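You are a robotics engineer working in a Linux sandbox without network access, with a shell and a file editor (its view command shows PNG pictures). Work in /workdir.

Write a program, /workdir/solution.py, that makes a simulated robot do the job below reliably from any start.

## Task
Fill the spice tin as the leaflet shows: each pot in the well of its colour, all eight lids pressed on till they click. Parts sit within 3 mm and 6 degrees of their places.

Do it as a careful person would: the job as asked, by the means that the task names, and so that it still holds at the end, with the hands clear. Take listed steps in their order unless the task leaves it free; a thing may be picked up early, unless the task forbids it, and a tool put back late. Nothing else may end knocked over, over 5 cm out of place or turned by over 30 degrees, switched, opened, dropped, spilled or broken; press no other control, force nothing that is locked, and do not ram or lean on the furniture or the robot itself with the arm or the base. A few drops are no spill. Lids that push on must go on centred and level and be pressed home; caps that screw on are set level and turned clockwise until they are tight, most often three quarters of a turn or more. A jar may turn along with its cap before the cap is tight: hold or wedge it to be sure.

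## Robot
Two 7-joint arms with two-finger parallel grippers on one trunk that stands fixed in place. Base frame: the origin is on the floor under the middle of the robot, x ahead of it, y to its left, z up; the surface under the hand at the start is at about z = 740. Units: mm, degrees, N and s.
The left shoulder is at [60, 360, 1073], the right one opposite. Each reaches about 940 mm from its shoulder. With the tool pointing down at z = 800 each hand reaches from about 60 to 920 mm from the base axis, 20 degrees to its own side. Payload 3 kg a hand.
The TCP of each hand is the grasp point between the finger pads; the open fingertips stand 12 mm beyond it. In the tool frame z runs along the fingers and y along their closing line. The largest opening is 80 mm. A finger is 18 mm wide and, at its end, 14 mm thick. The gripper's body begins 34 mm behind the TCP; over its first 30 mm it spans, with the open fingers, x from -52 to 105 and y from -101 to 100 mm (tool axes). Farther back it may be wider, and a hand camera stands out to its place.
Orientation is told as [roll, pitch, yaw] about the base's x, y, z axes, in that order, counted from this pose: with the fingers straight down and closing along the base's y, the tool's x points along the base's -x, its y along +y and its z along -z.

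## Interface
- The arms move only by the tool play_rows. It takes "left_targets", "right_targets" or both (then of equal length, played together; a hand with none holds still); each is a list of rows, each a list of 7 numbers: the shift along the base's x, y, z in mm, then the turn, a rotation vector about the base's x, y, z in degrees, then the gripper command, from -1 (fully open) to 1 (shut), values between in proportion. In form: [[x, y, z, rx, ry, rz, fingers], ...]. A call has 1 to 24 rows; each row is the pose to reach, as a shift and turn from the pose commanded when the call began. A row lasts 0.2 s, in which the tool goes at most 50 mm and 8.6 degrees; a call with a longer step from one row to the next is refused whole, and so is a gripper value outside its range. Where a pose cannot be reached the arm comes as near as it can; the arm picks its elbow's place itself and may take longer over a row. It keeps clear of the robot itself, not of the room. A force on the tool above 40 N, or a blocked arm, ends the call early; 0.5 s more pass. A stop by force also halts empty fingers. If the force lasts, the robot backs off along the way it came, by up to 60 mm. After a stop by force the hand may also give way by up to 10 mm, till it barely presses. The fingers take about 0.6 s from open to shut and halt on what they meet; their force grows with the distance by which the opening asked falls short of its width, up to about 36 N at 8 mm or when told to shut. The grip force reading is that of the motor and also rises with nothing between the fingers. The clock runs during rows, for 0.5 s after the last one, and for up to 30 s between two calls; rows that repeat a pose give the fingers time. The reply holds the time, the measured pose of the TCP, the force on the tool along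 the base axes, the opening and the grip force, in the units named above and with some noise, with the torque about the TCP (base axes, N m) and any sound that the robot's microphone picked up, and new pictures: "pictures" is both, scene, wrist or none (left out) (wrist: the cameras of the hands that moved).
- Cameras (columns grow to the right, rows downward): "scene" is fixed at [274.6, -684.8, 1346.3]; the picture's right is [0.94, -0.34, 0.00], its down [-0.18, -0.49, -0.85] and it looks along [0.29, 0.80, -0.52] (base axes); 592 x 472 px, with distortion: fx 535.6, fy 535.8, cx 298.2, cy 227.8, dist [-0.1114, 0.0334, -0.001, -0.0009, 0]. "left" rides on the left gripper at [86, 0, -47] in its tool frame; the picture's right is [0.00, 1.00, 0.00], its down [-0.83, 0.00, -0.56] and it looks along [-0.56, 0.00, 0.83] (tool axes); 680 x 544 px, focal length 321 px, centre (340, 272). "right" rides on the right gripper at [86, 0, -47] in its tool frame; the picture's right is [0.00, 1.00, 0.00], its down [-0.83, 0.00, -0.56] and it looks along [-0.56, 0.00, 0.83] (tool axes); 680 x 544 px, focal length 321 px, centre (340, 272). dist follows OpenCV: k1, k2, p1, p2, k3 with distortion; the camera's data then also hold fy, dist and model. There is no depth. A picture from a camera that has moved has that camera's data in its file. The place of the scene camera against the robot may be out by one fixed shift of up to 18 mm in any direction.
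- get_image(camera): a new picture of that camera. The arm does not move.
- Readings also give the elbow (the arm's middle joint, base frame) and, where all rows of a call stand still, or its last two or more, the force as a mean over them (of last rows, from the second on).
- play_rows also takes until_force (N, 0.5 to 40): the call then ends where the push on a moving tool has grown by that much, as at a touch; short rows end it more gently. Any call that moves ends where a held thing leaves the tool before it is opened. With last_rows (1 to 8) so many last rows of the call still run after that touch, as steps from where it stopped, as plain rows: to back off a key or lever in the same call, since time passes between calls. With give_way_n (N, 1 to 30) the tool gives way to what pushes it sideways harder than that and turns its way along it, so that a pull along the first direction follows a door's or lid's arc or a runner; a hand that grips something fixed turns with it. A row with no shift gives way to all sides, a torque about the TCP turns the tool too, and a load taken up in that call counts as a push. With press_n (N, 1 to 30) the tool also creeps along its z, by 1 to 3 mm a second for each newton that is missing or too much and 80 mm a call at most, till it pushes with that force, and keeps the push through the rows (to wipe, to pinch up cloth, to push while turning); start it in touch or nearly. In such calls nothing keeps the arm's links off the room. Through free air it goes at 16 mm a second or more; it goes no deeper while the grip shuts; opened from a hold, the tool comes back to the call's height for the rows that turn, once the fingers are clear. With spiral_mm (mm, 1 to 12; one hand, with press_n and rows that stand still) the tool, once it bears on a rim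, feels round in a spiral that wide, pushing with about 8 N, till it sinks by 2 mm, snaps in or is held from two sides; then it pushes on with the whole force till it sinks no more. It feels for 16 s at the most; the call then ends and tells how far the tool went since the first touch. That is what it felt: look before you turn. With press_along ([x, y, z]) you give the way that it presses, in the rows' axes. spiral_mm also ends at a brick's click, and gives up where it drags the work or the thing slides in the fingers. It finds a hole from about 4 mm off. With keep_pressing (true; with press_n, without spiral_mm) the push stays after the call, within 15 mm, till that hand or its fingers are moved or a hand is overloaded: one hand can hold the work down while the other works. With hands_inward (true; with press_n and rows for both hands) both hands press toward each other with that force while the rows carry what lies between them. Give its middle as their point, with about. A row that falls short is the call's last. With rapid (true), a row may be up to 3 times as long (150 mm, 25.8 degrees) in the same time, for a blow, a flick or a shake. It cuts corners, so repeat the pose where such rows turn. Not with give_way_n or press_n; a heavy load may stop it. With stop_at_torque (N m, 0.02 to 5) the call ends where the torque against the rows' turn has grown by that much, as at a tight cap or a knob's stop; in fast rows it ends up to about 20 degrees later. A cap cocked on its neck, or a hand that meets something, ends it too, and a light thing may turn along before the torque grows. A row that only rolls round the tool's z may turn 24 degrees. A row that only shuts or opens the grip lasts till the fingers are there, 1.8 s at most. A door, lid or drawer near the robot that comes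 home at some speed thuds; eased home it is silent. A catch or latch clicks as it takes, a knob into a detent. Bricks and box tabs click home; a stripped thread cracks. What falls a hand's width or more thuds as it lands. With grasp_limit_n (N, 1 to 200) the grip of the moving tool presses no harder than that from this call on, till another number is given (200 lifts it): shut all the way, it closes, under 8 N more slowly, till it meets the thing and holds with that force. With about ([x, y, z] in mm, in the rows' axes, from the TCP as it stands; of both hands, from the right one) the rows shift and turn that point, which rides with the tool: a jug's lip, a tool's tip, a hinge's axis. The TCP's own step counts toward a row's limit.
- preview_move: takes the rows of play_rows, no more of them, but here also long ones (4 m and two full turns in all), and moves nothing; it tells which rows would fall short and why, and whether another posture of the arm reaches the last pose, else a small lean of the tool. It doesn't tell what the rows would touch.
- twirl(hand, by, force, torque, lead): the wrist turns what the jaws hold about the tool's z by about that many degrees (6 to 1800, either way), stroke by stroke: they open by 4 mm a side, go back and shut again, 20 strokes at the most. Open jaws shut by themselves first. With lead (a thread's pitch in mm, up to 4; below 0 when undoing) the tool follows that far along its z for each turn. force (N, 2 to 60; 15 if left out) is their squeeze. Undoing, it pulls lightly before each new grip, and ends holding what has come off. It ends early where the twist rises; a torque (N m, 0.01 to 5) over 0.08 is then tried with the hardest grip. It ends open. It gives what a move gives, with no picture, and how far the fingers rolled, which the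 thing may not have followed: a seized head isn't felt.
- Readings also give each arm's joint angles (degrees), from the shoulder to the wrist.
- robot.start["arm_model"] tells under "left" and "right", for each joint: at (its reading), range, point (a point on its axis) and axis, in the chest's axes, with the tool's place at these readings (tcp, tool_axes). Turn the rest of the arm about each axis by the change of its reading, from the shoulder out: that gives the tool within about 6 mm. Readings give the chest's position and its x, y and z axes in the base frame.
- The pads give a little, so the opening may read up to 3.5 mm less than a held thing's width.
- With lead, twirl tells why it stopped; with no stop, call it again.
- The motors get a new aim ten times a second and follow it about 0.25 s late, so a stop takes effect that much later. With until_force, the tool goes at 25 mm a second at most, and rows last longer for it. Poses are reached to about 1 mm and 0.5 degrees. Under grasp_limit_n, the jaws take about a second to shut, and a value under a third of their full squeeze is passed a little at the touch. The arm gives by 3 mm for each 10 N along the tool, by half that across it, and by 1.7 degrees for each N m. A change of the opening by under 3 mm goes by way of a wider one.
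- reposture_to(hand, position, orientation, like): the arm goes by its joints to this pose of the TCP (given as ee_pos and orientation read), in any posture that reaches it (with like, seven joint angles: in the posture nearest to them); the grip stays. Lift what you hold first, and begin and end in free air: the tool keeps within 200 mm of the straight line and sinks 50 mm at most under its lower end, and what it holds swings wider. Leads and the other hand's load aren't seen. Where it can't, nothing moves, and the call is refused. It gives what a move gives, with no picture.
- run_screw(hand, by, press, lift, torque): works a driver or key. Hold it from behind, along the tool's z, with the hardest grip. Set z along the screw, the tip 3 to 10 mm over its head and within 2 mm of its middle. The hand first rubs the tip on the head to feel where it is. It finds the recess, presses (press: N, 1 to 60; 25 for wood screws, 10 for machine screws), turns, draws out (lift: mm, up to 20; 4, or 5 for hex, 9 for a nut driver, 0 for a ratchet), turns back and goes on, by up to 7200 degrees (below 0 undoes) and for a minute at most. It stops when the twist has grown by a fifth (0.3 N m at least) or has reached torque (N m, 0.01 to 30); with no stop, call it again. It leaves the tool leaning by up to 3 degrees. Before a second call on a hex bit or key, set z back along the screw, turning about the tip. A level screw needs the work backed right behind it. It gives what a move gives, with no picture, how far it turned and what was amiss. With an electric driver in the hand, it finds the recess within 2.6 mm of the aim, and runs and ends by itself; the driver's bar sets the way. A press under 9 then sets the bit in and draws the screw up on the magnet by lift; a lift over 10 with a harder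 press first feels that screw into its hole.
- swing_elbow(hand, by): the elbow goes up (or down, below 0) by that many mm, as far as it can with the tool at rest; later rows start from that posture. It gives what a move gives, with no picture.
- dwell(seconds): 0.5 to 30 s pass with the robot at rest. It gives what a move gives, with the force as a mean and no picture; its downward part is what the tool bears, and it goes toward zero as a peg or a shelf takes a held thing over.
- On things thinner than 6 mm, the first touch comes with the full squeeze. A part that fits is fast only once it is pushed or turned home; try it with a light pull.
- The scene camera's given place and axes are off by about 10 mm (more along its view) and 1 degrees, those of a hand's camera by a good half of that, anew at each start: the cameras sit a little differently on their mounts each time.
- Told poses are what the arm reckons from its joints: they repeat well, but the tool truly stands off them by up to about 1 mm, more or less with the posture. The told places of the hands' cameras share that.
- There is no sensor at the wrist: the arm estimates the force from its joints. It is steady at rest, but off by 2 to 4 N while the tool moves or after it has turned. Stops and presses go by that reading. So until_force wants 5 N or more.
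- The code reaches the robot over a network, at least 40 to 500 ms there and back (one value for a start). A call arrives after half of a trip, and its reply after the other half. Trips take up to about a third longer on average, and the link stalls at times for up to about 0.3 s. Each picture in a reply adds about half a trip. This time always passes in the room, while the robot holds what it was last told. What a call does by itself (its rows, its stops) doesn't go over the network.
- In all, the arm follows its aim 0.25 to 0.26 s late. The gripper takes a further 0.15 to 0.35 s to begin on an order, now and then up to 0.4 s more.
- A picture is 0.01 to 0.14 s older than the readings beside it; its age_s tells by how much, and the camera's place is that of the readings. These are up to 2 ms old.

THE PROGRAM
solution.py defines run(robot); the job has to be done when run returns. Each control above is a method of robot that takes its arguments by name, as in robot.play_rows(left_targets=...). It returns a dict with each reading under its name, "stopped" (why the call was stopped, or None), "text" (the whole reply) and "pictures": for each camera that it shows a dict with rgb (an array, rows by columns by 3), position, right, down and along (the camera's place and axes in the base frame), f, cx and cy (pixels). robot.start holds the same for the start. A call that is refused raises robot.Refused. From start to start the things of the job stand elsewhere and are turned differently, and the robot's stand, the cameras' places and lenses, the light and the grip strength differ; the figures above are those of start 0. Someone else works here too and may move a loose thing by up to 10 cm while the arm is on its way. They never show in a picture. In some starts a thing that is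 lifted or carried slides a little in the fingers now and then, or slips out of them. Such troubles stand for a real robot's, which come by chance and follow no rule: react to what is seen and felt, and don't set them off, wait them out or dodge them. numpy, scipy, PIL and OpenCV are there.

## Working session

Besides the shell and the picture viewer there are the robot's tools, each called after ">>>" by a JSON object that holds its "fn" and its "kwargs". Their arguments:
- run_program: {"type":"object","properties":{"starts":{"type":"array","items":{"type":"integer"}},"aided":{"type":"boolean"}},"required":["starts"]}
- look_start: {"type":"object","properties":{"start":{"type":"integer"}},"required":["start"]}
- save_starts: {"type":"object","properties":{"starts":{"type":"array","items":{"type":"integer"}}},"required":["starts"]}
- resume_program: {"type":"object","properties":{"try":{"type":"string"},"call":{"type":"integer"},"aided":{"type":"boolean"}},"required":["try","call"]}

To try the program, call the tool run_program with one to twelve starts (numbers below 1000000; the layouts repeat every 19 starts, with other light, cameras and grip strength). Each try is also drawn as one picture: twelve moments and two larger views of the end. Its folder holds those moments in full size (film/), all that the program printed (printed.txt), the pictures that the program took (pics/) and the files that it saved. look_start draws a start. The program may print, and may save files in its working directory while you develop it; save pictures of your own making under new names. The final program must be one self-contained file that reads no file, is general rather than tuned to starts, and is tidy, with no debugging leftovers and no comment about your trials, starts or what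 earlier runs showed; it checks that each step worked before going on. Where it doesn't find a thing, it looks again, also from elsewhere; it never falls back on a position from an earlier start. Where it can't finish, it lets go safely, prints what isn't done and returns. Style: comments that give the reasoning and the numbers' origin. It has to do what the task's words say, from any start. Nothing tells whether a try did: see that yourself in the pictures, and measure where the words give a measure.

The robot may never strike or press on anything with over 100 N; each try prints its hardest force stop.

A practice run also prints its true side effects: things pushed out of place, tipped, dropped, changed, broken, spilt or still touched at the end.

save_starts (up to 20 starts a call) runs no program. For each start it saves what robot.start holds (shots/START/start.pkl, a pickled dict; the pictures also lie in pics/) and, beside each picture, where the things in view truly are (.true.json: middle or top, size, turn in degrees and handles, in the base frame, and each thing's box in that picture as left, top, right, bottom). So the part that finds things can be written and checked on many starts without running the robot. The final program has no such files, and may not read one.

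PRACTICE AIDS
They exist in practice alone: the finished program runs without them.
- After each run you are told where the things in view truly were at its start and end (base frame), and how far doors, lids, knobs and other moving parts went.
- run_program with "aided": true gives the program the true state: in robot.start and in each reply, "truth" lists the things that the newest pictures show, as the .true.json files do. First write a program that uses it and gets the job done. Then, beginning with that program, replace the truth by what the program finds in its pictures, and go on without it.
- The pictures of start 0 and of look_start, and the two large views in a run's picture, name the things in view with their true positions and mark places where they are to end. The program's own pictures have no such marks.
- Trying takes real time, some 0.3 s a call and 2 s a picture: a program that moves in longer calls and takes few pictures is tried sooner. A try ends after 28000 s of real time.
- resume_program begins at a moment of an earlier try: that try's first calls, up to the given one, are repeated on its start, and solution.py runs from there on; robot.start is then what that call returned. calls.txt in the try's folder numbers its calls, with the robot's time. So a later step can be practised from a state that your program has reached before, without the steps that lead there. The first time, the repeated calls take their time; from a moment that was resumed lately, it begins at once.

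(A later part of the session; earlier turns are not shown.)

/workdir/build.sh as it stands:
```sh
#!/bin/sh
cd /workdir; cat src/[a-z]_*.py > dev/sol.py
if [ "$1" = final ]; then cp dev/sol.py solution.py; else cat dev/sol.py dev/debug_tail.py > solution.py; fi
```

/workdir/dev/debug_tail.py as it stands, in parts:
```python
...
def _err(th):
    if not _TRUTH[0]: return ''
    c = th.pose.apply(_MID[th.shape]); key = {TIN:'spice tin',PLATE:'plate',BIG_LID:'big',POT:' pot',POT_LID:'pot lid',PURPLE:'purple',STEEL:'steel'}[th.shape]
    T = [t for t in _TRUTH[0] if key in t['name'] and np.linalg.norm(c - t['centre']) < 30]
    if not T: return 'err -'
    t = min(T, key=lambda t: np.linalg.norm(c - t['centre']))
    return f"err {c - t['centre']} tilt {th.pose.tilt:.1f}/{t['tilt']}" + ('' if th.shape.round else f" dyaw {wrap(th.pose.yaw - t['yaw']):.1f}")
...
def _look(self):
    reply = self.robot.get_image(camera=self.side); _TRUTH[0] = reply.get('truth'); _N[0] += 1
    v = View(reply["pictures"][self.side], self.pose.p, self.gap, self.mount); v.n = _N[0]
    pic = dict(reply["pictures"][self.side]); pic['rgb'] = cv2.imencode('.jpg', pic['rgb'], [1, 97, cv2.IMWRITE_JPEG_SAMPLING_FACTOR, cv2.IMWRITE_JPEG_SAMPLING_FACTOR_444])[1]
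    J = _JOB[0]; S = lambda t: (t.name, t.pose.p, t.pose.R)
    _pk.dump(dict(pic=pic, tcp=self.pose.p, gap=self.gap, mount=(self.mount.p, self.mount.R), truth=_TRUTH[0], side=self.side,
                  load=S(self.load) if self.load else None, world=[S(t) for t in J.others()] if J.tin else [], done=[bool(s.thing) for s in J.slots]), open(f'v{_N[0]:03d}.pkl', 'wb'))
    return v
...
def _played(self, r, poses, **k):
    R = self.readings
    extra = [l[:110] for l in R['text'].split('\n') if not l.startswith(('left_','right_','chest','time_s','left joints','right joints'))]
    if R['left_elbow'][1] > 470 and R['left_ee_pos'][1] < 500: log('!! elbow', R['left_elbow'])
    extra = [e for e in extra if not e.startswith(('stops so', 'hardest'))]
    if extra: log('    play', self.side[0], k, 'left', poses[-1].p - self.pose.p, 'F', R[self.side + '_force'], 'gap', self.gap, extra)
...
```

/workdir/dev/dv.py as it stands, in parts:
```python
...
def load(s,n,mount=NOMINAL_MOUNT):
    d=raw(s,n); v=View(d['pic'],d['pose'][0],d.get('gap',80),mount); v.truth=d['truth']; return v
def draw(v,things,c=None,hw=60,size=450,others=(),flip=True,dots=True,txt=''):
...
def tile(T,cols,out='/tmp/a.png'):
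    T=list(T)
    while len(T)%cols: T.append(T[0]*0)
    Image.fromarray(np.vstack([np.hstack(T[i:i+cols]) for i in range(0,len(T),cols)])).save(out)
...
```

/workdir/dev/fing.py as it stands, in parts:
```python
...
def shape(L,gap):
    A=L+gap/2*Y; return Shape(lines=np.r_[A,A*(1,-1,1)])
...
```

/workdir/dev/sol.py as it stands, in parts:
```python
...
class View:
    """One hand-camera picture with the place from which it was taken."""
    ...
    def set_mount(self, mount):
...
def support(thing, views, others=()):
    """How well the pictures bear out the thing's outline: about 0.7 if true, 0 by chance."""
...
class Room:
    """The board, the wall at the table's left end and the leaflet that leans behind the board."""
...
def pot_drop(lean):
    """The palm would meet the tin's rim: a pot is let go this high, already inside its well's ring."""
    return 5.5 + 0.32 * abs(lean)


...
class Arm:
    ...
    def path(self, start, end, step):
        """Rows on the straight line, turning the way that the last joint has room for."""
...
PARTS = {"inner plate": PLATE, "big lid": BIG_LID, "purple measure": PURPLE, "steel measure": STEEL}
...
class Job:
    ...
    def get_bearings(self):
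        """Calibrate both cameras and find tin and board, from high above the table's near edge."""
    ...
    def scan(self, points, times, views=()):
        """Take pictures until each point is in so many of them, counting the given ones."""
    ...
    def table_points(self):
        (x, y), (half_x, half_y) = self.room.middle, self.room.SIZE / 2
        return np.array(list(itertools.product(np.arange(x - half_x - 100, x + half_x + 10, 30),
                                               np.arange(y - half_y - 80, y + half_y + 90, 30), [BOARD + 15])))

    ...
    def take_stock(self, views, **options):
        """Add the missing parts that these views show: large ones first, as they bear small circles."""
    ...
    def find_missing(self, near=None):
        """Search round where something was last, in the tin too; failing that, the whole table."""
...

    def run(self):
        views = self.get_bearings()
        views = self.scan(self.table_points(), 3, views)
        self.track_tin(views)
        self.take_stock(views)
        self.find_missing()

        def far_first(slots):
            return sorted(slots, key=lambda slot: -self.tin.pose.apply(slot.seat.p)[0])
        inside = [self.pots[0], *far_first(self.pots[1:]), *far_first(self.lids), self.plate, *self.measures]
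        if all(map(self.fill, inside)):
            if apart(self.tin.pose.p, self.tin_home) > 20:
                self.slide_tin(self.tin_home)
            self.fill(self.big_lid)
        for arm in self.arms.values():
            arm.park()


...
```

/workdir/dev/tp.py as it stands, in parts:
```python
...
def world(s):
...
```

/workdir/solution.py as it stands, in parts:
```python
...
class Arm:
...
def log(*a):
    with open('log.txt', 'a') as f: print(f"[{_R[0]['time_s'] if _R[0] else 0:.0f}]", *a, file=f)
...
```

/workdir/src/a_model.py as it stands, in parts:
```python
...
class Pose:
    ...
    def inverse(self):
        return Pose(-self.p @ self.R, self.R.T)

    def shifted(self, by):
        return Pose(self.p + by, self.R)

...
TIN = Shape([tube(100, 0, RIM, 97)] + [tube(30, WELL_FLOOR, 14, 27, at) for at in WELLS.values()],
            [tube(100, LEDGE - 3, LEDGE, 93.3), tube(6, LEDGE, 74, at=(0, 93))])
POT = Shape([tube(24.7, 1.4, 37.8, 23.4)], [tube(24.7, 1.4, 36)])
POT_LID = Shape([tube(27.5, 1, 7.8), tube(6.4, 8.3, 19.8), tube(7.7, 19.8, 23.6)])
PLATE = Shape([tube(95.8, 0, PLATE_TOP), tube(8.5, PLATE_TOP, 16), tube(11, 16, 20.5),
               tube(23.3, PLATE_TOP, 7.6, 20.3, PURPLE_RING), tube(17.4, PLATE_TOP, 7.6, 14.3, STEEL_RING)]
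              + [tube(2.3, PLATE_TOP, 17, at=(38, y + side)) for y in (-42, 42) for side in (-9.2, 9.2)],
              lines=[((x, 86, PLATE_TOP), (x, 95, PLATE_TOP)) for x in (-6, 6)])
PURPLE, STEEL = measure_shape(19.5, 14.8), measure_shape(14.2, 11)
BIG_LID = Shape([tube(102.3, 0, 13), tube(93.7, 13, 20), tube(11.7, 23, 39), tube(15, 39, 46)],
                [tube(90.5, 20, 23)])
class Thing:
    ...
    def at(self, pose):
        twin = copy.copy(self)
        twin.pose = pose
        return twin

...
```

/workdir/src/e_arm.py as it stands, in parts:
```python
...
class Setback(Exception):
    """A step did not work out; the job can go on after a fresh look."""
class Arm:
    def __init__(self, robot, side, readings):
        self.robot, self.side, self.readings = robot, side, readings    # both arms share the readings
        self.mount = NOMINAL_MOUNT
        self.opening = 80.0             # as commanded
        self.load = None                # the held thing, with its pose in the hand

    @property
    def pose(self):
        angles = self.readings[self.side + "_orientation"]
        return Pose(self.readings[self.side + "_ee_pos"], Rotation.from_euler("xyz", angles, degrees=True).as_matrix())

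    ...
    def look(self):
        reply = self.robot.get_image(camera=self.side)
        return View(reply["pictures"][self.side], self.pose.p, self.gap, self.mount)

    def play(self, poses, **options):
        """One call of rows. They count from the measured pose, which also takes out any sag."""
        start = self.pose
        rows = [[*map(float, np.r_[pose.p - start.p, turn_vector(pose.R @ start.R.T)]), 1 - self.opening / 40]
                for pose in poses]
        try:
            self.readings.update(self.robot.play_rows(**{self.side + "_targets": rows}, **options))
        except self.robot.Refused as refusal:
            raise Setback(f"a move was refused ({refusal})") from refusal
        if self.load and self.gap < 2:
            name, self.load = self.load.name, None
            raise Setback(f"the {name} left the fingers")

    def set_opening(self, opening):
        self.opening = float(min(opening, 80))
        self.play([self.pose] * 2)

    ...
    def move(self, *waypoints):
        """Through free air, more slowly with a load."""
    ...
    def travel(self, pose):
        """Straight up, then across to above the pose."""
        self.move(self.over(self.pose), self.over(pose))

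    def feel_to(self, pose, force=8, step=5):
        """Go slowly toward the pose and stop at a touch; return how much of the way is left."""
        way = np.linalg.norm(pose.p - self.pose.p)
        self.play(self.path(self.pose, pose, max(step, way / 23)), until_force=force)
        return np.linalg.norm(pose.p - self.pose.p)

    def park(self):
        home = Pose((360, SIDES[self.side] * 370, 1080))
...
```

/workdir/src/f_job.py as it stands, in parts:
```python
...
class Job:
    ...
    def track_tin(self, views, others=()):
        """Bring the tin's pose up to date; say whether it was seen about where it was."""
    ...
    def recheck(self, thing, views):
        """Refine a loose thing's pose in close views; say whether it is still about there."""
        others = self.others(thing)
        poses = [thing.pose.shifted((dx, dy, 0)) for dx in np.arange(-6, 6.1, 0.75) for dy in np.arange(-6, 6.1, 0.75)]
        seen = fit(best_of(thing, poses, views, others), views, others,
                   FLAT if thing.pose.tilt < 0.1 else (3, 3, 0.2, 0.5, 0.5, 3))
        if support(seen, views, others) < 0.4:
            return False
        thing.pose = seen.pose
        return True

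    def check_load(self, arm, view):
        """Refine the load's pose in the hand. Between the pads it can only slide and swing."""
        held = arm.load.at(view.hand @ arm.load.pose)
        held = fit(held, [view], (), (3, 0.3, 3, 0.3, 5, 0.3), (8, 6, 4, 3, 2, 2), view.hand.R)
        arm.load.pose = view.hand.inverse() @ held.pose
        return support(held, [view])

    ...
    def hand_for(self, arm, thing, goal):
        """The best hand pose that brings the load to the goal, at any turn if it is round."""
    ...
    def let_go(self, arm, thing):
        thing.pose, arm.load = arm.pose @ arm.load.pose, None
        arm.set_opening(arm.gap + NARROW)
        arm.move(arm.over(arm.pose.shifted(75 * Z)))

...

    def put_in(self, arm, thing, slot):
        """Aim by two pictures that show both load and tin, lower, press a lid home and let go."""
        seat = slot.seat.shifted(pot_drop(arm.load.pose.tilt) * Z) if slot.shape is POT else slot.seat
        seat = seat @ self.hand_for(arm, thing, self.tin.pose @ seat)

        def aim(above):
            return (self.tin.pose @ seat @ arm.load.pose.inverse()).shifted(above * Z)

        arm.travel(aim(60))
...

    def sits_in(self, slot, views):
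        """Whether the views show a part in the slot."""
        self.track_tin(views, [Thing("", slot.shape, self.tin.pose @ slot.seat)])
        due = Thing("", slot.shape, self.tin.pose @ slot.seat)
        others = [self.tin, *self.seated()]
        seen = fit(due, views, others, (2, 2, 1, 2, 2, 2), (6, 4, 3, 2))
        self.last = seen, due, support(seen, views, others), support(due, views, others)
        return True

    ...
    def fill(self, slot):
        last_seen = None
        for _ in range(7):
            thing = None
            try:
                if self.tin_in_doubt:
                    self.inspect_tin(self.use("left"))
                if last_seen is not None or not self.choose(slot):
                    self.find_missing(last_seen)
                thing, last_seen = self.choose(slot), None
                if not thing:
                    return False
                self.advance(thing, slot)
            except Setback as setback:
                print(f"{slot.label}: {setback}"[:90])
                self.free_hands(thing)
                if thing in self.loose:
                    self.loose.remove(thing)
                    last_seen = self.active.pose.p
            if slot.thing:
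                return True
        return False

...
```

```bash
cd /workdir && cat >> dev/dv.py <<'EOF'
SHAPES={'tin':TIN,'pot lid':POT_LID,'inner plate':PLATE,'big lid':BIG_LID,'purple measure':PURPLE,'steel measure':STEEL}
def mk(t): return Thing(t[0],SHAPES.get(t[0],POT),Pose(t[1],t[2]))
def rv(run,n):
    import glob
    d=pickle.load(open(f'/workdir/runs/{run}/v{n:03d}.pkl','rb')); pic=dict(d['pic']); pic['rgb']=cv2.imdecode(pic['rgb'],1)
    v=View(pic,d['tcp'],d['gap'],Pose(*d['mount'])); v.truth=d['truth']; v.n=n; v.run=run; v.side=d['side']
    v.load=mk(d['load']) if d['load'] else None; v.world=[mk(t) for t in d['world']]; v.done=d['done']
    v.held=v.load.at(v.hand@v.load.pose) if v.load else None
    return v
EOF
cat > /tmp/t.py <<'EOF'
import sys; sys.path.insert(0,'/workdir/dev')
from dv import *
T=[]
for n in (67,68,96):
    v=rv('011_start12',n)
    T+=[draw(v,[v.held],v.held.middle,38,600,dots=False)]
for n in (67,68,96):
    v=rv('011_start12',n)
    T+=[draw(v,[v.held],v.held.middle,38,600)]
tile(T,3)
EOF
python3 /tmp/t.py
```

```text
(no output)
```

View /tmp/a.png

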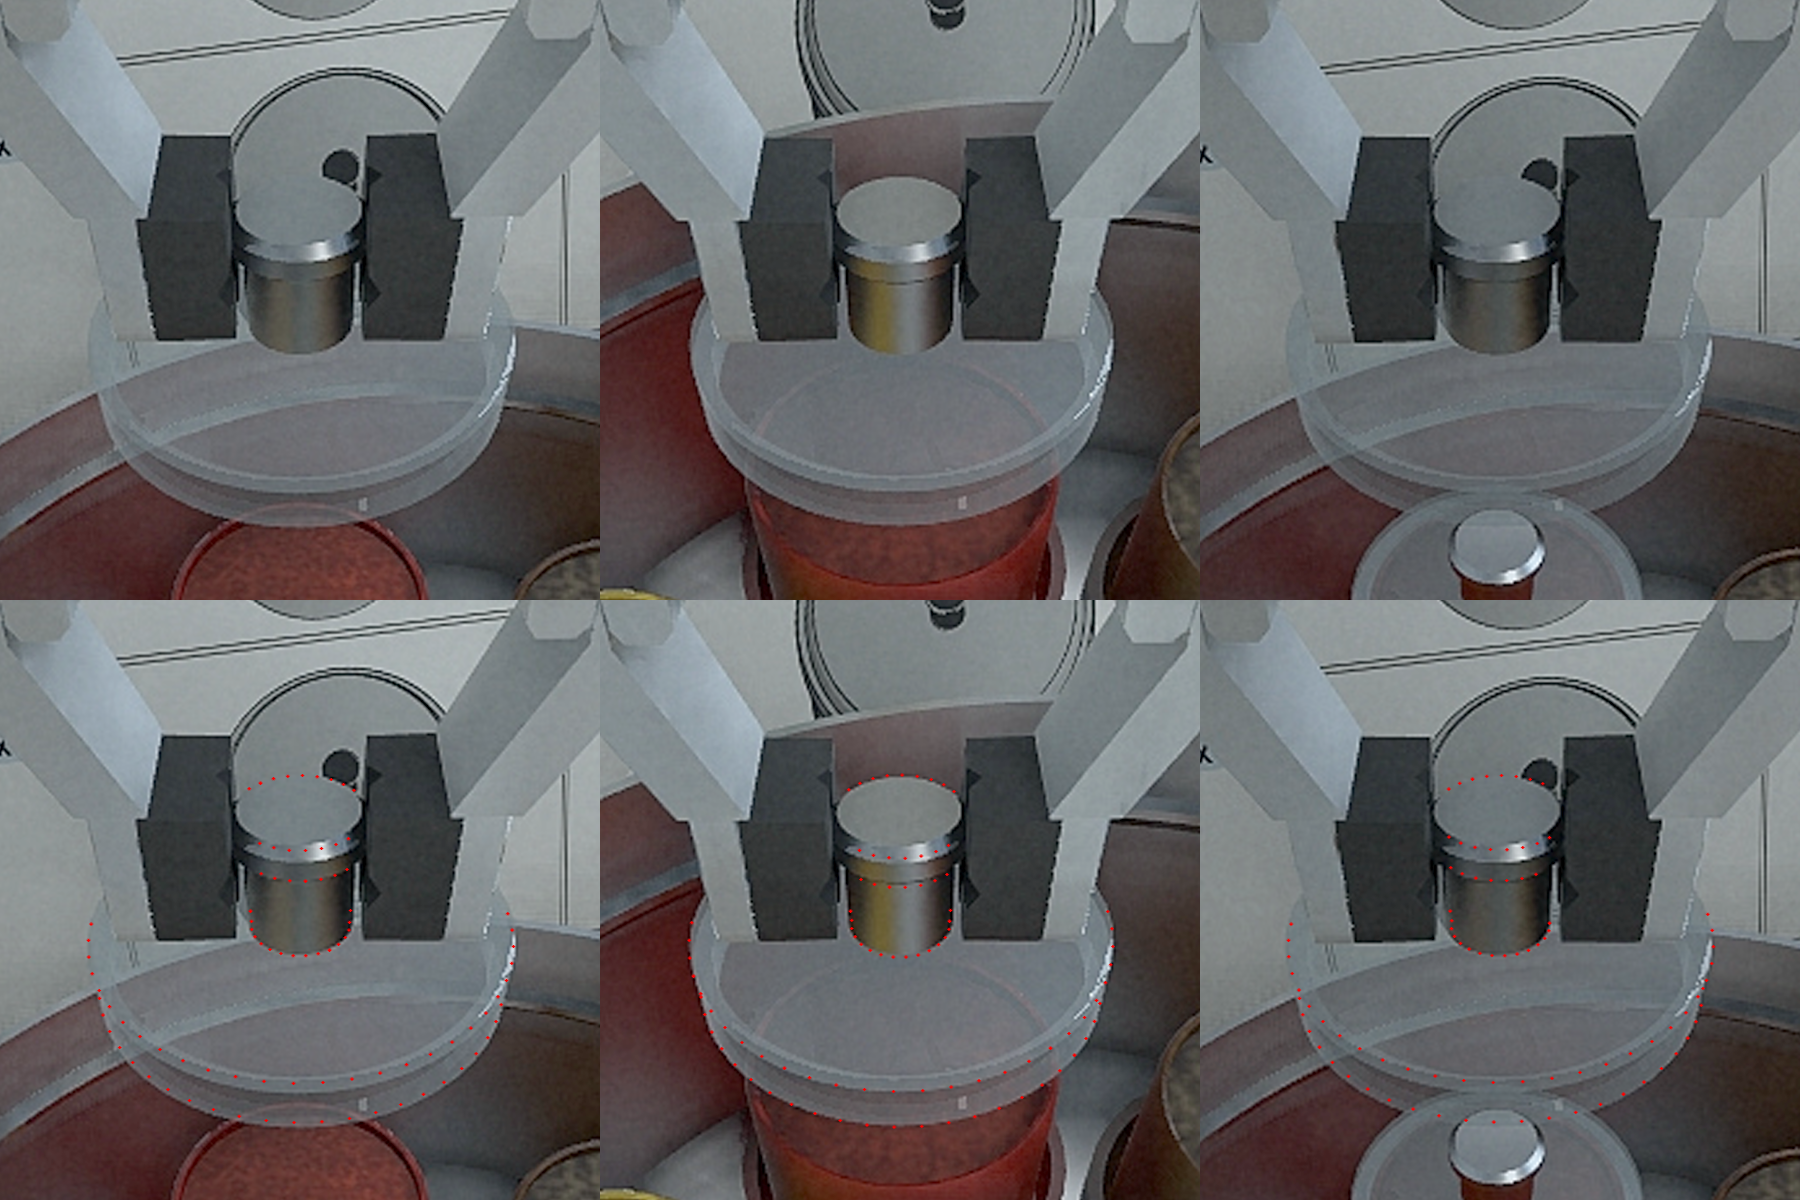

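```bash
cd /workdir && python3 - <<'EOF'
import re
def sub(path, old, new, count=1):
    s=open(path).read()
    assert s.count(old)>=1, (path, old)
    open(path,'w').write(s.replace(old,new,count))
A='src/e_arm.py'
sub(A,'''        self.load = None                # the held thing, with its pose in the hand
''','''        self.load = None                # the held thing, with its pose in the hand
        self.give = np.zeros(3)         # how far a press has left the hand behind its command
        self.clicked = False
''')
sub(A,'''        start = self.pose
        rows = [[''','''        start, self.give = self.pose.shifted(self.give), np.zeros(3)
        rows = [[''')
sub(A,'''        if self.load and self.gap < 2:
''','''        self.clicked |= "snap" in self.readings["text"]
        if self.load and self.gap < 2:
''')
sub(A,'''        return np.linalg.norm(pose.p - self.pose.p)

    def park''','''        rest = pose.p - self.pose.p
        if not self.readings["stopped"] and 1.5 < np.linalg.norm(rest) < 20:
            self.give = rest
        return np.linalg.norm(rest)

    def park''')
J='src/f_job.py'
s=open(J).read()
a=s.index('    def put_in('); b=s.index('    def sits_in(')
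s=s[:a]+'''    def take_aim(self, arm):
        """Update load and tin from one picture of both; say whether the load has kept its place."""
        view, before = arm.look(), arm.load.pose
        self.check_load(arm, view)
        if arm.load.shape.radius < 90 and not self.track_tin([view], [arm.load.at(view.hand @ arm.load.pose)]):
            self.tin_in_doubt = True
            raise Setback("the tin is not where it was")
        return np.linalg.norm(arm.load.pose.p - before.p) < 2.5 and (before.inverse() @ arm.load.pose).tilt < 4

    def lower_into(self, arm, thing, slot):
        """Aim twice, lower, and press a lid; say whether the part went home."""
        seat = slot.seat.shifted(pot_drop(arm.load.pose.tilt) * Z) if slot.shape is POT else slot.seat
        seat = seat @ self.hand_for(arm, thing, self.tin.pose @ seat)

        def aim(above):
            return (self.tin.pose @ seat @ arm.load.pose.inverse()).shifted(above * Z)

        arm.travel(aim(60))
        if not self.take_aim(arm) or arm.feel_to(aim(24)) > 3 or not self.take_aim(arm):
            return False
        arm.move(aim(20))
        if slot.shape not in (POT_LID, BIG_LID):
            return arm.feel_to(aim(0), force=7, step=1.5) < 3
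        arm.clicked = False
        arm.feel_to(aim(-6), force=14 if slot.shape is POT_LID else 30, step=1.5)
        return arm.clicked

    def put_in(self, arm, thing, slot):
        if not any(self.lower_into(arm, thing, slot) for _ in range(3)):
            raise Setback("it did not go home")
        self.let_go(arm, thing)
        arm.set_opening(80)
        self.sits_in(slot, [arm.look()])
        slot.thing = thing
        self.loose.remove(thing)

'''+s[b:]
s=s.replace("if support(seen, views, others) < 0.4:\n            return False\n        thing.pose","if support(seen, views, others) < 0.33:\n            return False\n        thing.pose")
s=s.replace("for _ in range(7):\n            thing = None","for _ in range(3):\n            thing = None")
open(J,'w').write(s)
EOF
grep -n "mustard" -A4 runs/011_start12/log.txt | sed -n 1,12p | cut -c1-200; ./build.sh
```

```text
59:[256] PLAN mustard pot [443.2 346.3 740. ] y-0.0 t0.0 cost 5.0 left lean 5 w 50.0 
60-[263]   recheck [48] True 0.58 [443.5 346.5 740. ] y-0.0 t0.0 err [ 0.5 -0.5  0. ] tilt 0.0/0
61-[266]   recheck [49] False -0.05 [443.5 346.5 740. ] y-0.0 t0.0 err -
62:[266] !! SETBACK in pick the mustard is not where it was
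63:[271] !! FIND ['mustard pot'] (array([444.4, 346.6, 855.3]),)
64-[278]   tin [52, 53, 54] True 0.73 [688.3  11.7 752.6] y4.6 t0.0 err [ 0.3 -2.3  0.6] tilt 0.0/0 dyaw -0.4
65-[278] STOCK 52 54 {} missing [] [('pot lid', '[ 517.4 -422.1  747.3] y0.1 t12.1')]
66-[278] STOCK 52 54 {'levels': array([770., 794., 818., 842.])} missing [] [('pot lid', '[ 517.4 -422.1  747.3] y0.1 t12.1')]
67:[278] PLAN mustard pot [367.2 368.1 740. ] y-0.0 t0.0 cost 5.0 left lean 5 w 50.0 
68-[283]   recheck [55] True 0.59 [367.  368.4 740. ] y-0.0 t0.0 err [ 0.  -0.6  0. ] tilt 0.0/0
69-[286]   recheck [56] True 0.61 [367.  368.5 740. ] y-0.0 t0.0 err [ 0.  -0.5  0. ] tilt 0.0/0
70-[286]   recheck [56, 55] True 0.67 [367.  368.4 740. ] y-0.0 t0.0 err [ 0.  -0.6  0. ] tilt 0.0/0
```

>>> {"fn": "run_program", "kwargs": {"starts": [0,12], "aided": true}}

```text
start 0: the program ran to its end; ended at 1075 s after 558 calls; force stops 0; side effects: none; picture: runs/012_start0/film.png
truly, at the start (base frame, mm): round spice tin middle [735.0, 180.0, 790.0], turned -90.0 degrees; salt pot middle [591.0, 503.0, 771.0], turned 25.0 degrees; chilli pot middle [477.0, 57.0, 759.0], turned 161.0 degrees; turmeric pot middle [585.0, 259.0, 771.0], turned 87.0 degrees; mustard pot middle [661.0, 331.0, 771.0], turned 131.0 degrees; curry leaf pot middle [559.0, -243.0, 771.0], turned -158.0 degrees; dal pot middle [556.0, 601.0, 771.0], turned -78.0 degrees; cumin pot middle [643.0, 15.0, 771.0], turned -90.0 degrees; small steel measure middle [782.0, 332.0, 757.0], turned 0.0 degrees; purple measure middle [779.0, 28.0, 759.0], turned 0.0 degrees; notched inner plate middle [793.0, 586.0, 762.0], turned 37.0 degrees; pot lid middle [474.0, 356.0, 752.0], turned 172.0 degrees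; pot lid middle [494.0, 269.0, 752.0], turned 3.0 degrees; pot lid middle [578.0, 373.0, 764.0], turned 99.0 degrees; pot lid middle [479.0, -34.0, 752.0], turned -112.0 degrees; pot lid middle [588.0, -154.0, 764.0], turned 3.0 degrees
truly, at the end (base frame, mm): round spice tin middle [736.0, 180.0, 790.0], turned -90.0 degrees; small steel measure middle [695.0, 179.0, 822.0], turned -90.0 degrees; purple measure middle [779.0, 180.0, 824.0], turned -90.0 degrees; notched inner plate middle [737.0, 180.0, 824.0], turned -90.0 degrees; big round lid middle [661.0, -124.0, 775.0], turned -85.0 degrees
salt pot: the salt is not where it was
big lid: it did not go home
big lid: it did not go home

start 12: the program ran to its end; ended at 895 s after 533 calls; force stops 0; side effects: none; picture: runs/012_start12/film.png
truly, at the start (base frame, mm): round spice tin middle [688.0, 14.0, 790.0], turned 5.0 degrees; salt pot middle [571.0, 503.0, 759.0], turned -125.0 degrees; chilli pot middle [432.0, -163.0, 759.0], turned -27.0 degrees; turmeric pot middle [418.0, 29.0, 759.0], turned 88.0 degrees; mustard pot middle [443.0, 347.0, 759.0], turned -28.0 degrees; curry leaf pot middle [569.0, -202.0, 771.0], turned -10.0 degrees; dal pot middle [563.0, 398.0, 771.0], turned 19.0 degrees; cumin pot middle [508.0, -285.0, 771.0], turned 65.0 degrees; small steel measure middle [740.0, 240.0, 757.0], turned 18.0 degrees; purple measure middle [431.0, -268.0, 747.0], turned 95.0 degrees; notched inner plate middle [743.0, 408.0, 762.0], turned 160.0 degrees; pot lid middle [434.0, 462.0, 752.0], turned -22.0 degrees; pot lid middle [638.0, 194.0, 764.0], turned 5.0 degrees; pot lid middle [556.0, 268.0, 764.0], turned 160.0 degrees; pot lid middle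 [517.0, -85.0, 764.0], turned 166.0 degrees; pot lid middle [424.0, -64.0, 752.0], turned 149.0 degrees
truly, at the end (base frame, mm): round spice tin middle [688.0, 14.0, 790.0], turned 5.0 degrees; big round lid middle [688.0, 14.0, 842.0], turned -66.0 degrees
turmeric pot: the turmeric is not where it was
big lid: it did not go home
```

```bash
cd /workdir && sed -i 's/others) < 0.33:/others) < 0.35:/' src/f_job.py; awk '/PLAN.*plate/{f=1} f' runs/012_start0/log.txt | cut -c1-190 | sed 's/stopped in row \([0-9]*\) ([a-z]* hand): the force.*/STOP \1/' | head -70
```

```text
[644] PLAN inner plate [793.4 584.5 752. ] y36.5 t0.0 cost 2.5 left lean 0 w 22.0 
[653]   tin [103, 104] True 0.73 [735.8 179.1 751.9] y-89.8 t0.0 err [-0.2 -0.9 -0.1] tilt 0.0/0 dyaw 0.2
[659]   recheck [105] True 0.65 [793.3 585.4 752. ] y36.6 t0.0 err [ 0.3 -0.6  0.3] tilt 0.0/0 dyaw -0.4
[663]   recheck [106] True 0.55 [793.3 585.1 752. ] y37.0 t0.0 err [ 0.3 -0.9  0.3] tilt 0.0/0 dyaw -0.0
[663]   recheck [106, 105] True 0.61 [793.3 585.2 752. ] y36.8 t0.0 err [ 0.3 -0.8  0.3] tilt 0.0/0 dyaw -0.2
[668]   picked None (array([ -0.1,   0.1, -17.7]), array([0.2, 0.2])) 20.9 [ -6  65 -18  61  19  55  39]
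[674]   load 107 0.52 [ -0.2  -0.3 -18.1] axis [0.3 0.1] gap 20.9 err [-0.4 -0.5 -0.5] tilt 0.4/1 dyaw 0.7
[677]   load 108 0.53 [ -0.2  -0.3 -18.1] axis [0.3 0.1] gap 20.9 err [-0.7 -1.  -1. ] tilt 0.3/0 dyaw 0.1
[688]   tin [109] True 0.76 [735.5 179.1 751.6] y-89.8 t0.0 err [-0.5 -0.9 -0.4] tilt 0.0/0 dyaw 0.2
[688]   sits inner plate 109 True [ 0.9  0.4 -0.1] tilt 0.2 sup 0.64 0.49 err [-0.6 -0.5 -0.2] tilt 0.2/0 dyaw -0.3
[688] PLAN purple measure [744.3  27.7 752. ] y-1.2 t0.0 cost 15.7 right lean -30 w 39.0 via [420.  25. 740.] y0.0 t0.0
[703]   recheck [110] True 0.67 [744.5  27.9 752. ] y-2.2 t0.0 err [-0.5 -1.4  0.4] tilt 0.0/0 dyaw -2.2
[707]   recheck [111] True 0.66 [744.1  28.3 752. ] y-0.8 t0.0 err [-0.9 -0.1  0.4] tilt 0.0/0 dyaw -0.8
[707]   recheck [111, 110] True 0.74 [743.9  27.2 752. ] y-0.2 t0.0 err [-1.1 -0.9  0.4] tilt 0.0/0 dyaw -0.2
[713]   picked None (array([ -7. ,   0.4, -19.4]), array([28.8,  0.1])) 38.4 [ 26  58   5  83  29  11 -47]
[718]   load 112 0.53 [ -6.2   0.3 -20.1] axis [29.3  0.2] gap 38.4 err [-1.1 -0.5 -0.5] tilt 0.6/0 dyaw -0.2
[730] PLAN purple measure [420.  25. 740.] y0.0 t0.0 cost 3.3 left lean 0 w 10.0 
[744]   recheck [113] True 0.77 [419.8  23.7 740. ] y-0.3 t0.0 err [-1.2 -1.4  0.4] tilt 0.0/0 dyaw -0.3
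[748]   recheck [114] True 0.70 [419.6  24.7 740. ] y-0.4 t0.0 err [-1.4 -0.5  0.4] tilt 0.0/0 dyaw -0.4
[748]   recheck [114, 113] True 0.77 [419.7  24.5 740. ] y-0.2 t0.0 err [-1.3 -0.7  0.4] tilt 0.0/0 dyaw -0.2
[753]   picked None (array([-48.4,  -0.5, -19.5]), array([0., 0.])) 10.1 [ 22  32  14 128 -21  21  54]
[760]   load 115 0.63 [-49.5  -0.2 -17.3] axis [ 1.1 -0. ] gap 10.1 err [-0.5  0.7  1.4] tilt 1.3/0 dyaw 0.3
[760]   tin [115] True 0.49 [735.9 179.1 750.9] y-90.0 t0.0 err [-0.1 -0.9 -1.1] tilt 0.0/0 dyaw -0.0
[763]   load 116 0.61 [-49.5  -0.1 -17.3] axis [1.1 0. ] gap 10.1 err [-0.3  1.5  1.5] tilt 0.4/1 dyaw -0.1
[763]   tin [116] True 0.48 [736.1 179.3 751.4] y-89.9 t0.0 err [ 0.1 -0.7 -0.6] tilt 0.0/0 dyaw 0.1
[773]   tin [117] True 0.62 [736.2 179.1 751.1] y-90.0 t0.0 err [ 0.2 -0.9 -0.9] tilt 0.0/0 dyaw 0.0
[773]   sits purple measure 117 True [ 0.4 -0.4  4. ] tilt 2.0 sup 0.80 0.60 err [-0.4  0.7  3. ] tilt 2.0/0 dyaw 0.1
[773] PLAN steel measure [745.3 330.7 752. ] y-0.2 t0.0 cost 14.4 left lean -25 w 28.4 via [440. 200. 740.] y45.0 t0.0
[784]   recheck [118] True 0.67 [745.4 330.9 752. ] y0.1 t0.0 err [ 0.4 -1.   0.4] tilt 0.0/0 dyaw 0.1
[788]   recheck [119] True 0.57 [745.7 330.8 752. ] y-0.0 t0.0 err [ 0.7 -1.2  0.4] tilt 0.0/0 dyaw -0.0
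[788]   recheck [119, 118] True 0.67 [745.5 330.9 752. ] y0.0 t0.0 err [ 0.5 -1.1  0.4] tilt 0.0/0 dyaw 0.0
[793]   picked None (array([ -4.2,  -0.3, -20.6]), array([24.5,  0.2])) 26.5 [-16  46  19 104  24  17 -79]
[798]   load 120 0.33 [ -5.7  -0.3 -19. ] axis [23.6  0.8] gap 26.5 err [-3.7  1.2  0.6] tilt 1.3/3 dyaw 3.0
[807]     play l {'until_force': 6} left [-0.6  0.2 -1.7] F [-1.2, 0.0, -0.6] gap 26.5 ['STOP 8
[810] PLAN steel measure [440. 200. 740.] y45.0 t0.0 cost 5.1 left lean 0 w 10.0 
[818]   recheck [121] True 0.78 [442.4 199.9 740. ] y41.9 t0.0 err [-0.   0.6  0.4] tilt 0.0/0 dyaw -0.1
[822]   recheck [122] True 0.74 [442.3 199.3 740. ] y41.9 t0.0 err [-0.2  0.   0.4] tilt 0.0/0 dyaw -0.1
[822]   recheck [122, 121] True 0.80 [442.4 199.5 740. ] y41.9 t0.0 err [-0.1  0.3  0.4] tilt 0.0/0 dyaw -0.1
[827]   picked None (array([-35.7,  -0.9, -16.4]), array([0.1, 0.2])) 10.1 [ 58  29 -30 143  53  17  21]
[835]   load 123 0.42 [-35.5  -0.2 -16.6] axis [-0.6  0.3] gap 10.1 err [-0.4 -0.7  0.1] tilt 0.6/0 dyaw -0.1
[835]   tin [123] True 0.54 [736.4 179.5 751.7] y-90.0 t0.0 err [ 0.4 -0.5 -0.3] tilt 0.0/0 dyaw -0.0
[838]   load 124 0.50 [-35.7   0.  -16.4] axis [-0.1  0.3] gap 10.1 err [ 0.3 -0.7 -0.3] tilt 0.5/1 dyaw -0.2
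[838]   tin [124] True 0.48 [736.4 179.7 751.7] y-90.1 t0.0 err [ 0.4 -0.3 -0.3] tilt 0.0/0 dyaw -0.1
[849]   tin [125] True 0.59 [736.5 179.6 751.7] y-90.1 t0.0 err [ 0.5 -0.4 -0.3] tilt 0.0/0 dyaw -0.1
[849]   sits steel measure 125 True [ 0.3  0.1 -0.4] tilt 0.4 sup 0.73 0.70 err [-0.2 -1.2  0.2] tilt 0.4/0 dyaw -0.1
[849] PLAN big lid [ 768.  -132.5  752. ] y-0.0 t0.0 cost 5.3 right lean 0 w 30.0 via [ 660. -125.  752.] y-0.0 t0.0
[862]   recheck [126] True 0.74 [ 768.5 -132.4  752. ] y-0.0 t0.0 err -
[866]   recheck [127] True 0.64 [ 768.8 -132.4  752. ] y-0.0 t0.0 err -
[866]   recheck [127, 126] True 0.73 [ 768.7 -132.4  752. ] y0.0 t0.0 err -
[872]   picked None (array([ -0.2,  -0.4, -43. ]), array([0.4, 0.1])) 28.7 [ 10  56  10  74 -10  50   7]
[874]   load 128 0.65 [ -0.4  -0.1 -44. ] axis [0.5 0.1] gap 28.7 err -
[886] PLAN big lid [ 660. -125.  752.] y4.0 t0.0 cost 1.3 left lean 0 w 30.0 
[899]   tin [129, 130] True 0.68 [736.2 179.5 751.4] y-90.4 t0.0 err [ 0.2 -0.5 -0.6] tilt 0.0/0 dyaw -0.4
[905]   recheck [131] True 0.77 [ 659.6 -125.3  752. ] y4.0 t0.0 err -
[908]   recheck [132] True 0.57 [ 659.8 -125.   752. ] y4.0 t0.0 err -
[908]   recheck [132, 131] True 0.71 [ 659.7 -125.1  752. ] y4.0 t0.0 err -
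[914]   picked None (array([ -0. ,  -0.5, -42.4]), array([-0.1, -0.1])) 28.5 [36 62  3 61 -3 56  0]
[920]   load 133 0.58 [ -0.3   0.  -43.2] axis [-0.2 -0.1] gap 28.5 err -
[924]   load 134 0.59 [ -0.4   0.1 -43.2] axis [-0.2 -0. ] gap 28.5 err -
[932]   load 135 0.58 [ -0.4   0.1 -43.2] axis [-0.2  0. ] gap 28.5 err -
[934]   load 136 0.59 [ -0.4   0.1 -43.2] axis [-0.2  0. ] gap 28.5 err -
[942]   load 137 0.59 [ -0.5   0.  -43.2] axis [0. 0.] gap 28.5 err -
[945]   load 138 0.60 [ -0.5   0.  -43.2] axis [0. 0.] gap 28.5 err -
[956]   load 139 0.59 [ -0.8   0.  -43.2] axis [0.2 0.1] gap 28.5 err -
[973] !! FIND ['big lid'] (array([ 660.4, -126. ,  869.6]),)
[985]   tin [142, 143, 144] True 0.57 [736.1 178.4 751.8] y-90.4 t0.0 err [ 0.1 -1.6 -0.2] tilt 0.0/0 dyaw -0.4
[985] STOCK 142 144 {} missing [] []
[985] STOCK 142 144 {'levels': array([770., 794., 818., 842.])} missing [] []
[985] PLAN big lid [ 660.2 -125.9  752. ] y-0.0 t0.0 cost 1.3 left lean 0 w 30.0 
[994]   tin [145, 146] True 0.67 [736.3 179.4 751.3] y-90.4 t0.0 err [ 0.3 -0.6 -0.7] tilt 0.0/0 dyaw -0.4
```

```bash
cd /workdir && awk '/PLAN.*big lid/{f=1} f' runs/012_start12/log.txt | cut -c1-190 | sed 's/stopped in row \([0-9]*\) ([a-z]* hand): the force.*/STOP \1/' | head -50; grep -h "until_force': 14" runs/012*/log.txt | cut -c1-150
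```

```text
[686] PLAN big lid [ 718.2 -282.4  752. ] y-0.0 t0.0 cost 1.3 right lean 0 w 30.0 
[700]   tin [118, 119] True 0.70 [688.2  13.8 751.2] y4.7 t0.0 err [ 0.2 -0.2 -0.8] tilt 0.0/0 dyaw -0.3
[706]   recheck [120] True 0.74 [ 718.5 -282.4  752. ] y-0.0 t0.0 err -
[709]   recheck [121] True 0.62 [ 718.9 -282.5  752. ] y-0.0 t0.0 err -
[709]   recheck [121, 120] True 0.73 [ 718.7 -282.4  752. ] y-0.0 t0.0 err -
[713]   picked None (array([  0.6,  -0.1, -43. ]), array([ 0.2, -0.2])) 29.1 [ 10  41  -3 100   3  37  -3]
[717]   load 122 0.59 [  0.2   0.1 -43.8] axis [ 0.2 -0.2] gap 29.1 err -
[720]   load 123 0.59 [  0.2   0.1 -43.8] axis [ 0.2 -0.2] gap 29.1 err -
[726]   load 124 0.59 [ -0.    0.2 -43.9] axis [ 0.6 -0.3] gap 29.1 err -
[728]   load 125 0.58 [ -0.    0.2 -43.9] axis [ 0.6 -0.3] gap 29.1 err -
[735]   load 126 0.58 [  0.3   0.1 -43.9] axis [ 0.1 -0.2] gap 29.1 err -
[737]   load 127 0.58 [  0.3   0.1 -43.9] axis [ 0.2 -0.2] gap 29.1 err -
[745] !! FIND ['big lid'] (array([687.7,  13.7, 886.6]),)
[781]   tin [134, 135, 136] False 0.19 [688.2  13.8 751.2] y4.7 t0.0 err [ 0.2 -0.2 -0.8] tilt 0.0/0 dyaw -0.3
[781] STOCK 130 136 {} missing ['big lid'] []
[781] STOCK 130 136 {'levels': array([770., 794., 818., 842.])} missing ['big lid'] []
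[859]   tin [150, 151, 152] False 0.21 [688.2  13.8 751.2] y4.7 t0.0 err [ 0.2 -0.2 -0.8] tilt 0.0/0 dyaw -0.3
[859] STOCK 139 152 {} missing ['big lid'] []
[859] STOCK 139 152 {'levels': array([770., 794., 818., 842.])} missing ['big lid'] []
[895] END ['big lid'] cpu 124 pics 152
[430]     play l {'until_force': 14} left [ 0.1 -0.  -6.6] F [-3.2, 1.8, 9.6] gap 15.5 ['heard: snap']
[464]     play l {'until_force': 14} left [-0.7  0.1 -7.1] F [-3.7, 0.7, 11.8] gap 15.3 ['heard: snap']
[498]     play l {'until_force': 14} left [-0.4 -0.2 -7. ] F [-2.7, -0.5, 1.2] gap 15.5 ['heard: snap', 'stopped in row 18 (left hand): the force on t
[534]     play l {'until_force': 14} left [-0.4 -0.  -6.8] F [-1.7, 1.3, 1.0] gap 15.5 ['heard: snap', 'stopped in row 18 (left hand): the force on th
[569]     play l {'until_force': 14} left [-0.2 -0.5 -6.8] F [0.0, 0.2, -1.1] gap 15.6 ['heard: snap', 'stopped in row 18 (left hand): the force on th
[604]     play l {'until_force': 14} left [-0.6  0.1 -5.8] F [-2.4, 0.2, 12.3] gap 15.3 ['heard: snap']
[639]     play l {'until_force': 14} left [-1.1 -0.2 -8. ] F [-1.4, -0.5, 2.1] gap 15.3 ['heard: snap', 'stopped in row 19 (left hand): the force on t
[372]     play l {'until_force': 14} left [-1.   0.5 -7.4] F [-3.3, 1.7, 10.3] gap 15.4 ['heard: snap']
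[401]     play l {'until_force': 14} left [-0.6  0.4 -7.3] F [-3.8, 1.7, 9.8] gap 15.6 ['heard: snap']
[430]     play l {'until_force': 14} left [ 0.3  0.6 -6.5] F [-2.7, 1.4, 10.4] gap 15.5 ['heard: snap']
[459]     play l {'until_force': 14} left [-0.8  0.4 -7.3] F [0.2, -0.6, 0.8] gap 15.5 ['heard: snap', 'stopped in row 18 (left hand): the force on th
[493]     play r {'until_force': 14} left [-1.   0.1 -7.7] F [0.9, -0.8, 3.3] gap 15.6 ['heard: snap', 'stopped in row 18 (right hand): the force on t
[529]     play l {'until_force': 14} left [-0.5  0.3 -6.5] F [-4.2, 1.2, 11.4] gap 15.6 ['heard: snap']
[564]     play r {'until_force': 14} left [-0.3  0.2 -8.2] F [-1.2, -0.2, 0.3] gap 15.5 ['heard: snap', 'stopped in row 18 (right hand): the force on 
```

View /workdir/runs/012_start0/film.png

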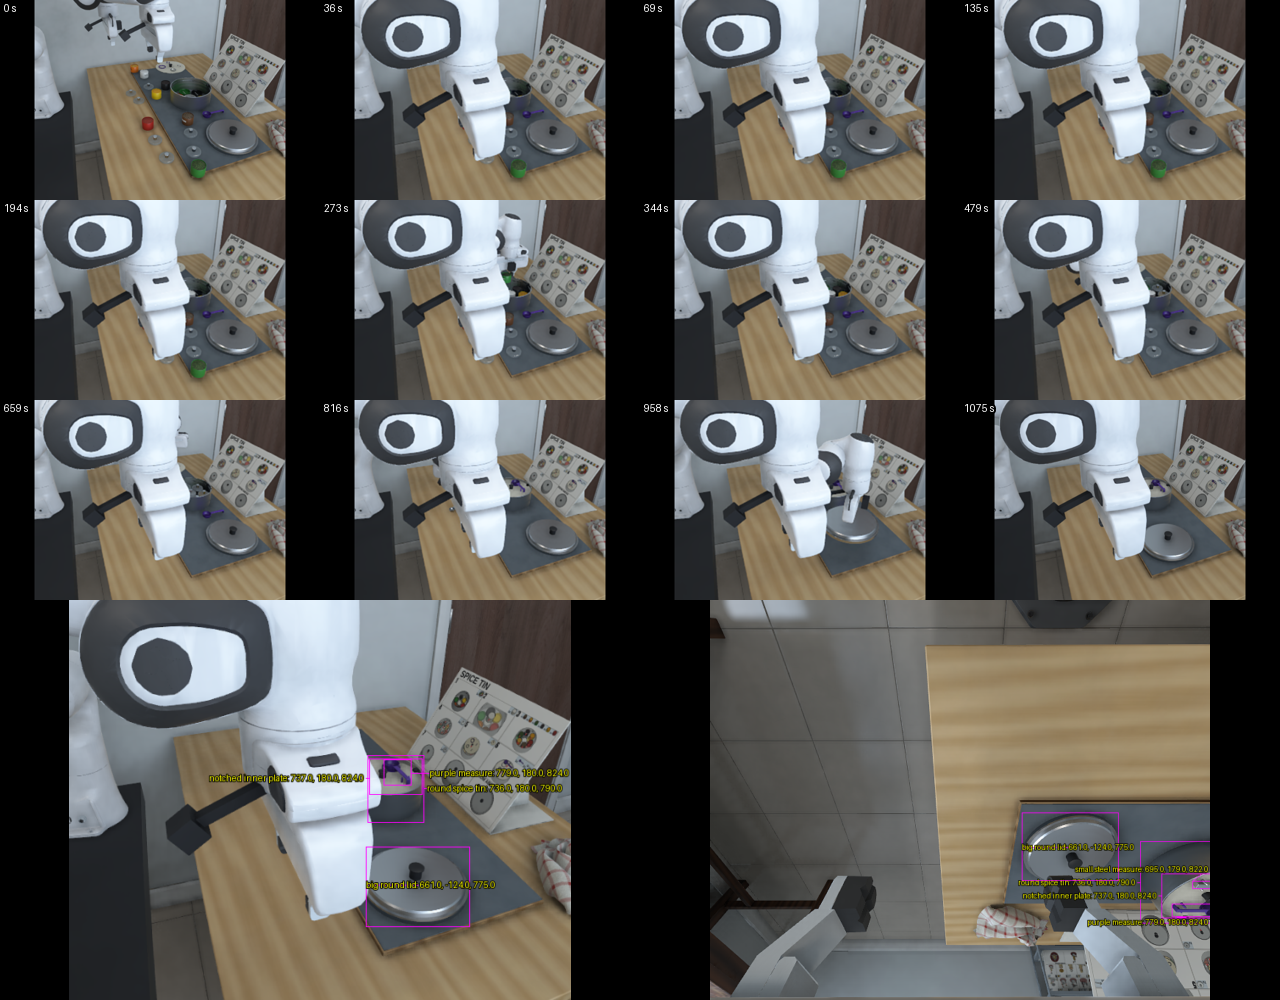

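```bash
cd /workdir && cat > dev/mkresume.py <<'EOF'
import sys, pickle, glob, base64
run, n = sys.argv[1], int(sys.argv[2])
mounts = {}
for f in sorted(glob.glob(f'/workdir/runs/{run}/v*.pkl'))[:n]:
    d = pickle.load(open(f, 'rb')); mounts[d['side']] = d['mount']
    if d['world'] and 'home' not in mounts: mounts['home'] = d['world'][0][1]
L = lambda x: [L(y) for y in x] if isinstance(x, (list, tuple)) else x.tolist() if hasattr(x, 'tolist') else x
room = d.get('room')
if room is None: room = [float(x) for x in sys.argv[3:5]]
print('_RESUME =', repr(dict(mounts={k: L(v) for k, v in mounts.items()}, world=L(d['world']), done=d['done'], room=L(room))))
calls = [l.split()[0] for l in open(f'/workdir/runs/{run}/calls.txt') if 'get_image' in l]
print('resume at call', calls[n - 1], 'load', d['load'] and d['load'][0], file=sys.stderr)
EOF
cat > build.sh <<'EOF'
#!/bin/sh
cd /workdir; cat src/[a-z]_*.py > dev/sol.py
if [ "$1" = final ]; then cp dev/sol.py solution.py; else cat dev/sol.py dev/debug_tail.py > solution.py; fi
if [ "$1" = resume ]; then shift; python3 dev/mkresume.py "$@" >> solution.py; cat dev/resume_tail.py >> solution.py; fi
python3 -m py_compile solution.py
EOF
cat > dev/resume_tail.py <<'EOF'
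def _survey(self):
    S = {'tin': TIN, 'pot lid': POT_LID, **PARTS}
    W = [Thing(t[0], S.get(t[0], POT), Pose(t[1], np.array(t[2]))) for t in _RESUME['world']]
    self.tin = W.pop(0); self.tin_home = np.array(_RESUME['mounts']['home'])
    for slot, done in zip(self.slots, _RESUME['done']):
        if done: slot.thing = W.pop(0)
    self.loose = W
    self.room = Room.__new__(Room); self.room.middle = np.array(_RESUME['room'])
    for side, arm in self.arms.items():
        arm.mount = Pose(_RESUME['mounts'][side][0], np.array(_RESUME['mounts'][side][1])); arm.opening = min(80, arm.gap)
Job.survey = _survey
EOF
python3 - <<'EOF'
def sub(path, old, new, count=1):
    s=open(path).read()
    assert s.count(old)>=1, (path, old)
    open(path,'w').write(s.replace(old,new,count))
open('/workdir/dev/ed.py','w').write('''def sub(path, old, new, count=1):
    path = '/workdir/' + path
    s = open(path).read()
    assert s.count(old) >= 1, (path, old)
    open(path, 'w').write(s.replace(old, new, count))
def between(path, a, b, new):
    path = '/workdir/' + path
    s = open(path).read(); i = s.index(a); j = s.index(b, i + 1) if b else len(s)
    open(path, 'w').write(s[:i] + new + s[j:])
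M, V, F, P, A, J, D = 'src/a_model.py', 'src/b_vision.py', 'src/c_find.py', 'src/d_plan.py', 'src/e_arm.py', 'src/f_job.py', 'dev/debug_tail.py'
''')
J='src/f_job.py'
sub(J,'''    def run(self):
        views = self.get_bearings()
        views = self.scan(self.table_points(), 3, views)
        self.track_tin(views)
        self.take_stock(views)
        self.find_missing()

''','''    def survey(self):
        views = self.get_bearings()
        views = self.scan(self.table_points(), 3, views)
        self.track_tin(views)
        self.take_stock(views)
        self.find_missing()

    def run(self):
        self.survey()

''')
sub(J,"arm.feel_to(aim(-6), force=14 if slot.shape is POT_LID else 30, step=1.5)","force = 15 if slot.shape is POT_LID else 32\n        arm.feel_to(aim(-0.8 * force), force, step=1.5)")
D='dev/debug_tail.py'
sub(D,"done=[bool","room=J.room and J.room.middle, done=[bool")
sub(D,"key = {TIN:'spice tin',PLATE:'plate',BIG_LID:'big'","key = {TIN:'spice tin',PLATE:'plate',BIG_LID:'big round'")
sub(D,"extra = [l[:110] for","extra = [l[:110].replace('the force on the tool changed by as much as was asked; the commanded pose now li', 'FORCE') for")
EOF
python3 - <<'EOF'
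import sys; sys.path.insert(0,'/workdir/dev')
from dv import *
vs=[rv('012_start0',n) for n in range(1,7)]
m={rv('012_start0',n).side:rv('012_start0',n) for n in range(7,22)}
for v in vs: w=m[v.side]; v.set_mount(w.hand.inverse()@w.camera)
print(Room(vs,rv('012_start0',30).world[0]).middle)
EOF
```

```text
[705.5 179. ]
```

```bash
cd /workdir && python3 - <<'EOF'
import sys; sys.path.insert(0,'dev')
from ed import *
EOF
./build.sh resume 012_start0 129 705.5 179; cat >> solution.py <<'EOF'
_ft = Arm.feel_to
def _feel(self, pose, force=8, step=5):
    if force < 30: return _ft(self, pose, force, step)
    _ft(self, pose.shifted(30 * Z), 10, 1.5)
    for i in range(14):
        r = self.robot.play_rows(**{self.side + '_targets': [[0, 0, -2, 0, 0, 0, 1]] * 3}); self.readings.update(r)
        self.clicked |= 'snap' in r['text']
        log('   step', i, (self.pose @ self.load.pose).p, r[self.side + '_force'], r[self.side + '_moment'], self.clicked, r['stopped'])
        if r[self.side + '_force'][2] > 33: break
    self.give = np.array([0, 0, -r[self.side + '_force'][2] * .55])
    return 0
Arm.feel_to = _feel
EOF
```

```text
resume at call 462 load None
```

>>> {"fn": "resume_program", "kwargs": {"try": "012_start0", "call": 462, "aided": true}}

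```text
start 0: the program ran to its end; ended at 899 s after 1 calls; force stops 0; side effects: none; picture: runs/013_start0/film.png
truly, at the start (base frame, mm): round spice tin middle [735.0, 180.0, 790.0], turned -90.0 degrees; salt pot middle [591.0, 503.0, 771.0], turned 25.0 degrees; chilli pot middle [477.0, 57.0, 759.0], turned 161.0 degrees; turmeric pot middle [585.0, 259.0, 771.0], turned 87.0 degrees; mustard pot middle [661.0, 331.0, 771.0], turned 131.0 degrees; curry leaf pot middle [559.0, -243.0, 771.0], turned -158.0 degrees; dal pot middle [556.0, 601.0, 771.0], turned -78.0 degrees; cumin pot middle [643.0, 15.0, 771.0], turned -90.0 degrees; small steel measure middle [782.0, 332.0, 757.0], turned 0.0 degrees; purple measure middle [779.0, 28.0, 759.0], turned 0.0 degrees; notched inner plate middle [793.0, 586.0, 762.0], turned 37.0 degrees; pot lid middle [474.0, 356.0, 752.0], turned 172.0 degrees; pot lid middle [494.0, 269.0, 752.0], turned 3.0 degrees; pot lid middle [578.0, 373.0, 764.0], turned 99.0 degrees; pot lid middle [479.0, -34.0, 752.0], turned -112.0 degrees; pot lid middle [588.0, -154.0, 764.0], turned 3.0 degrees
truly, at the end (base frame, mm): round spice tin middle [736.0, 180.0, 790.0], turned -90.0 degrees; small steel measure middle [695.0, 180.0, 822.0], turned -90.0 degrees; purple measure middle [779.0, 180.0, 824.0], turned -90.0 degrees; notched inner plate middle [737.0, 180.0, 824.0], turned -90.0 degrees; big round lid middle [660.0, -124.0, 775.0], turned -86.0 degrees
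```

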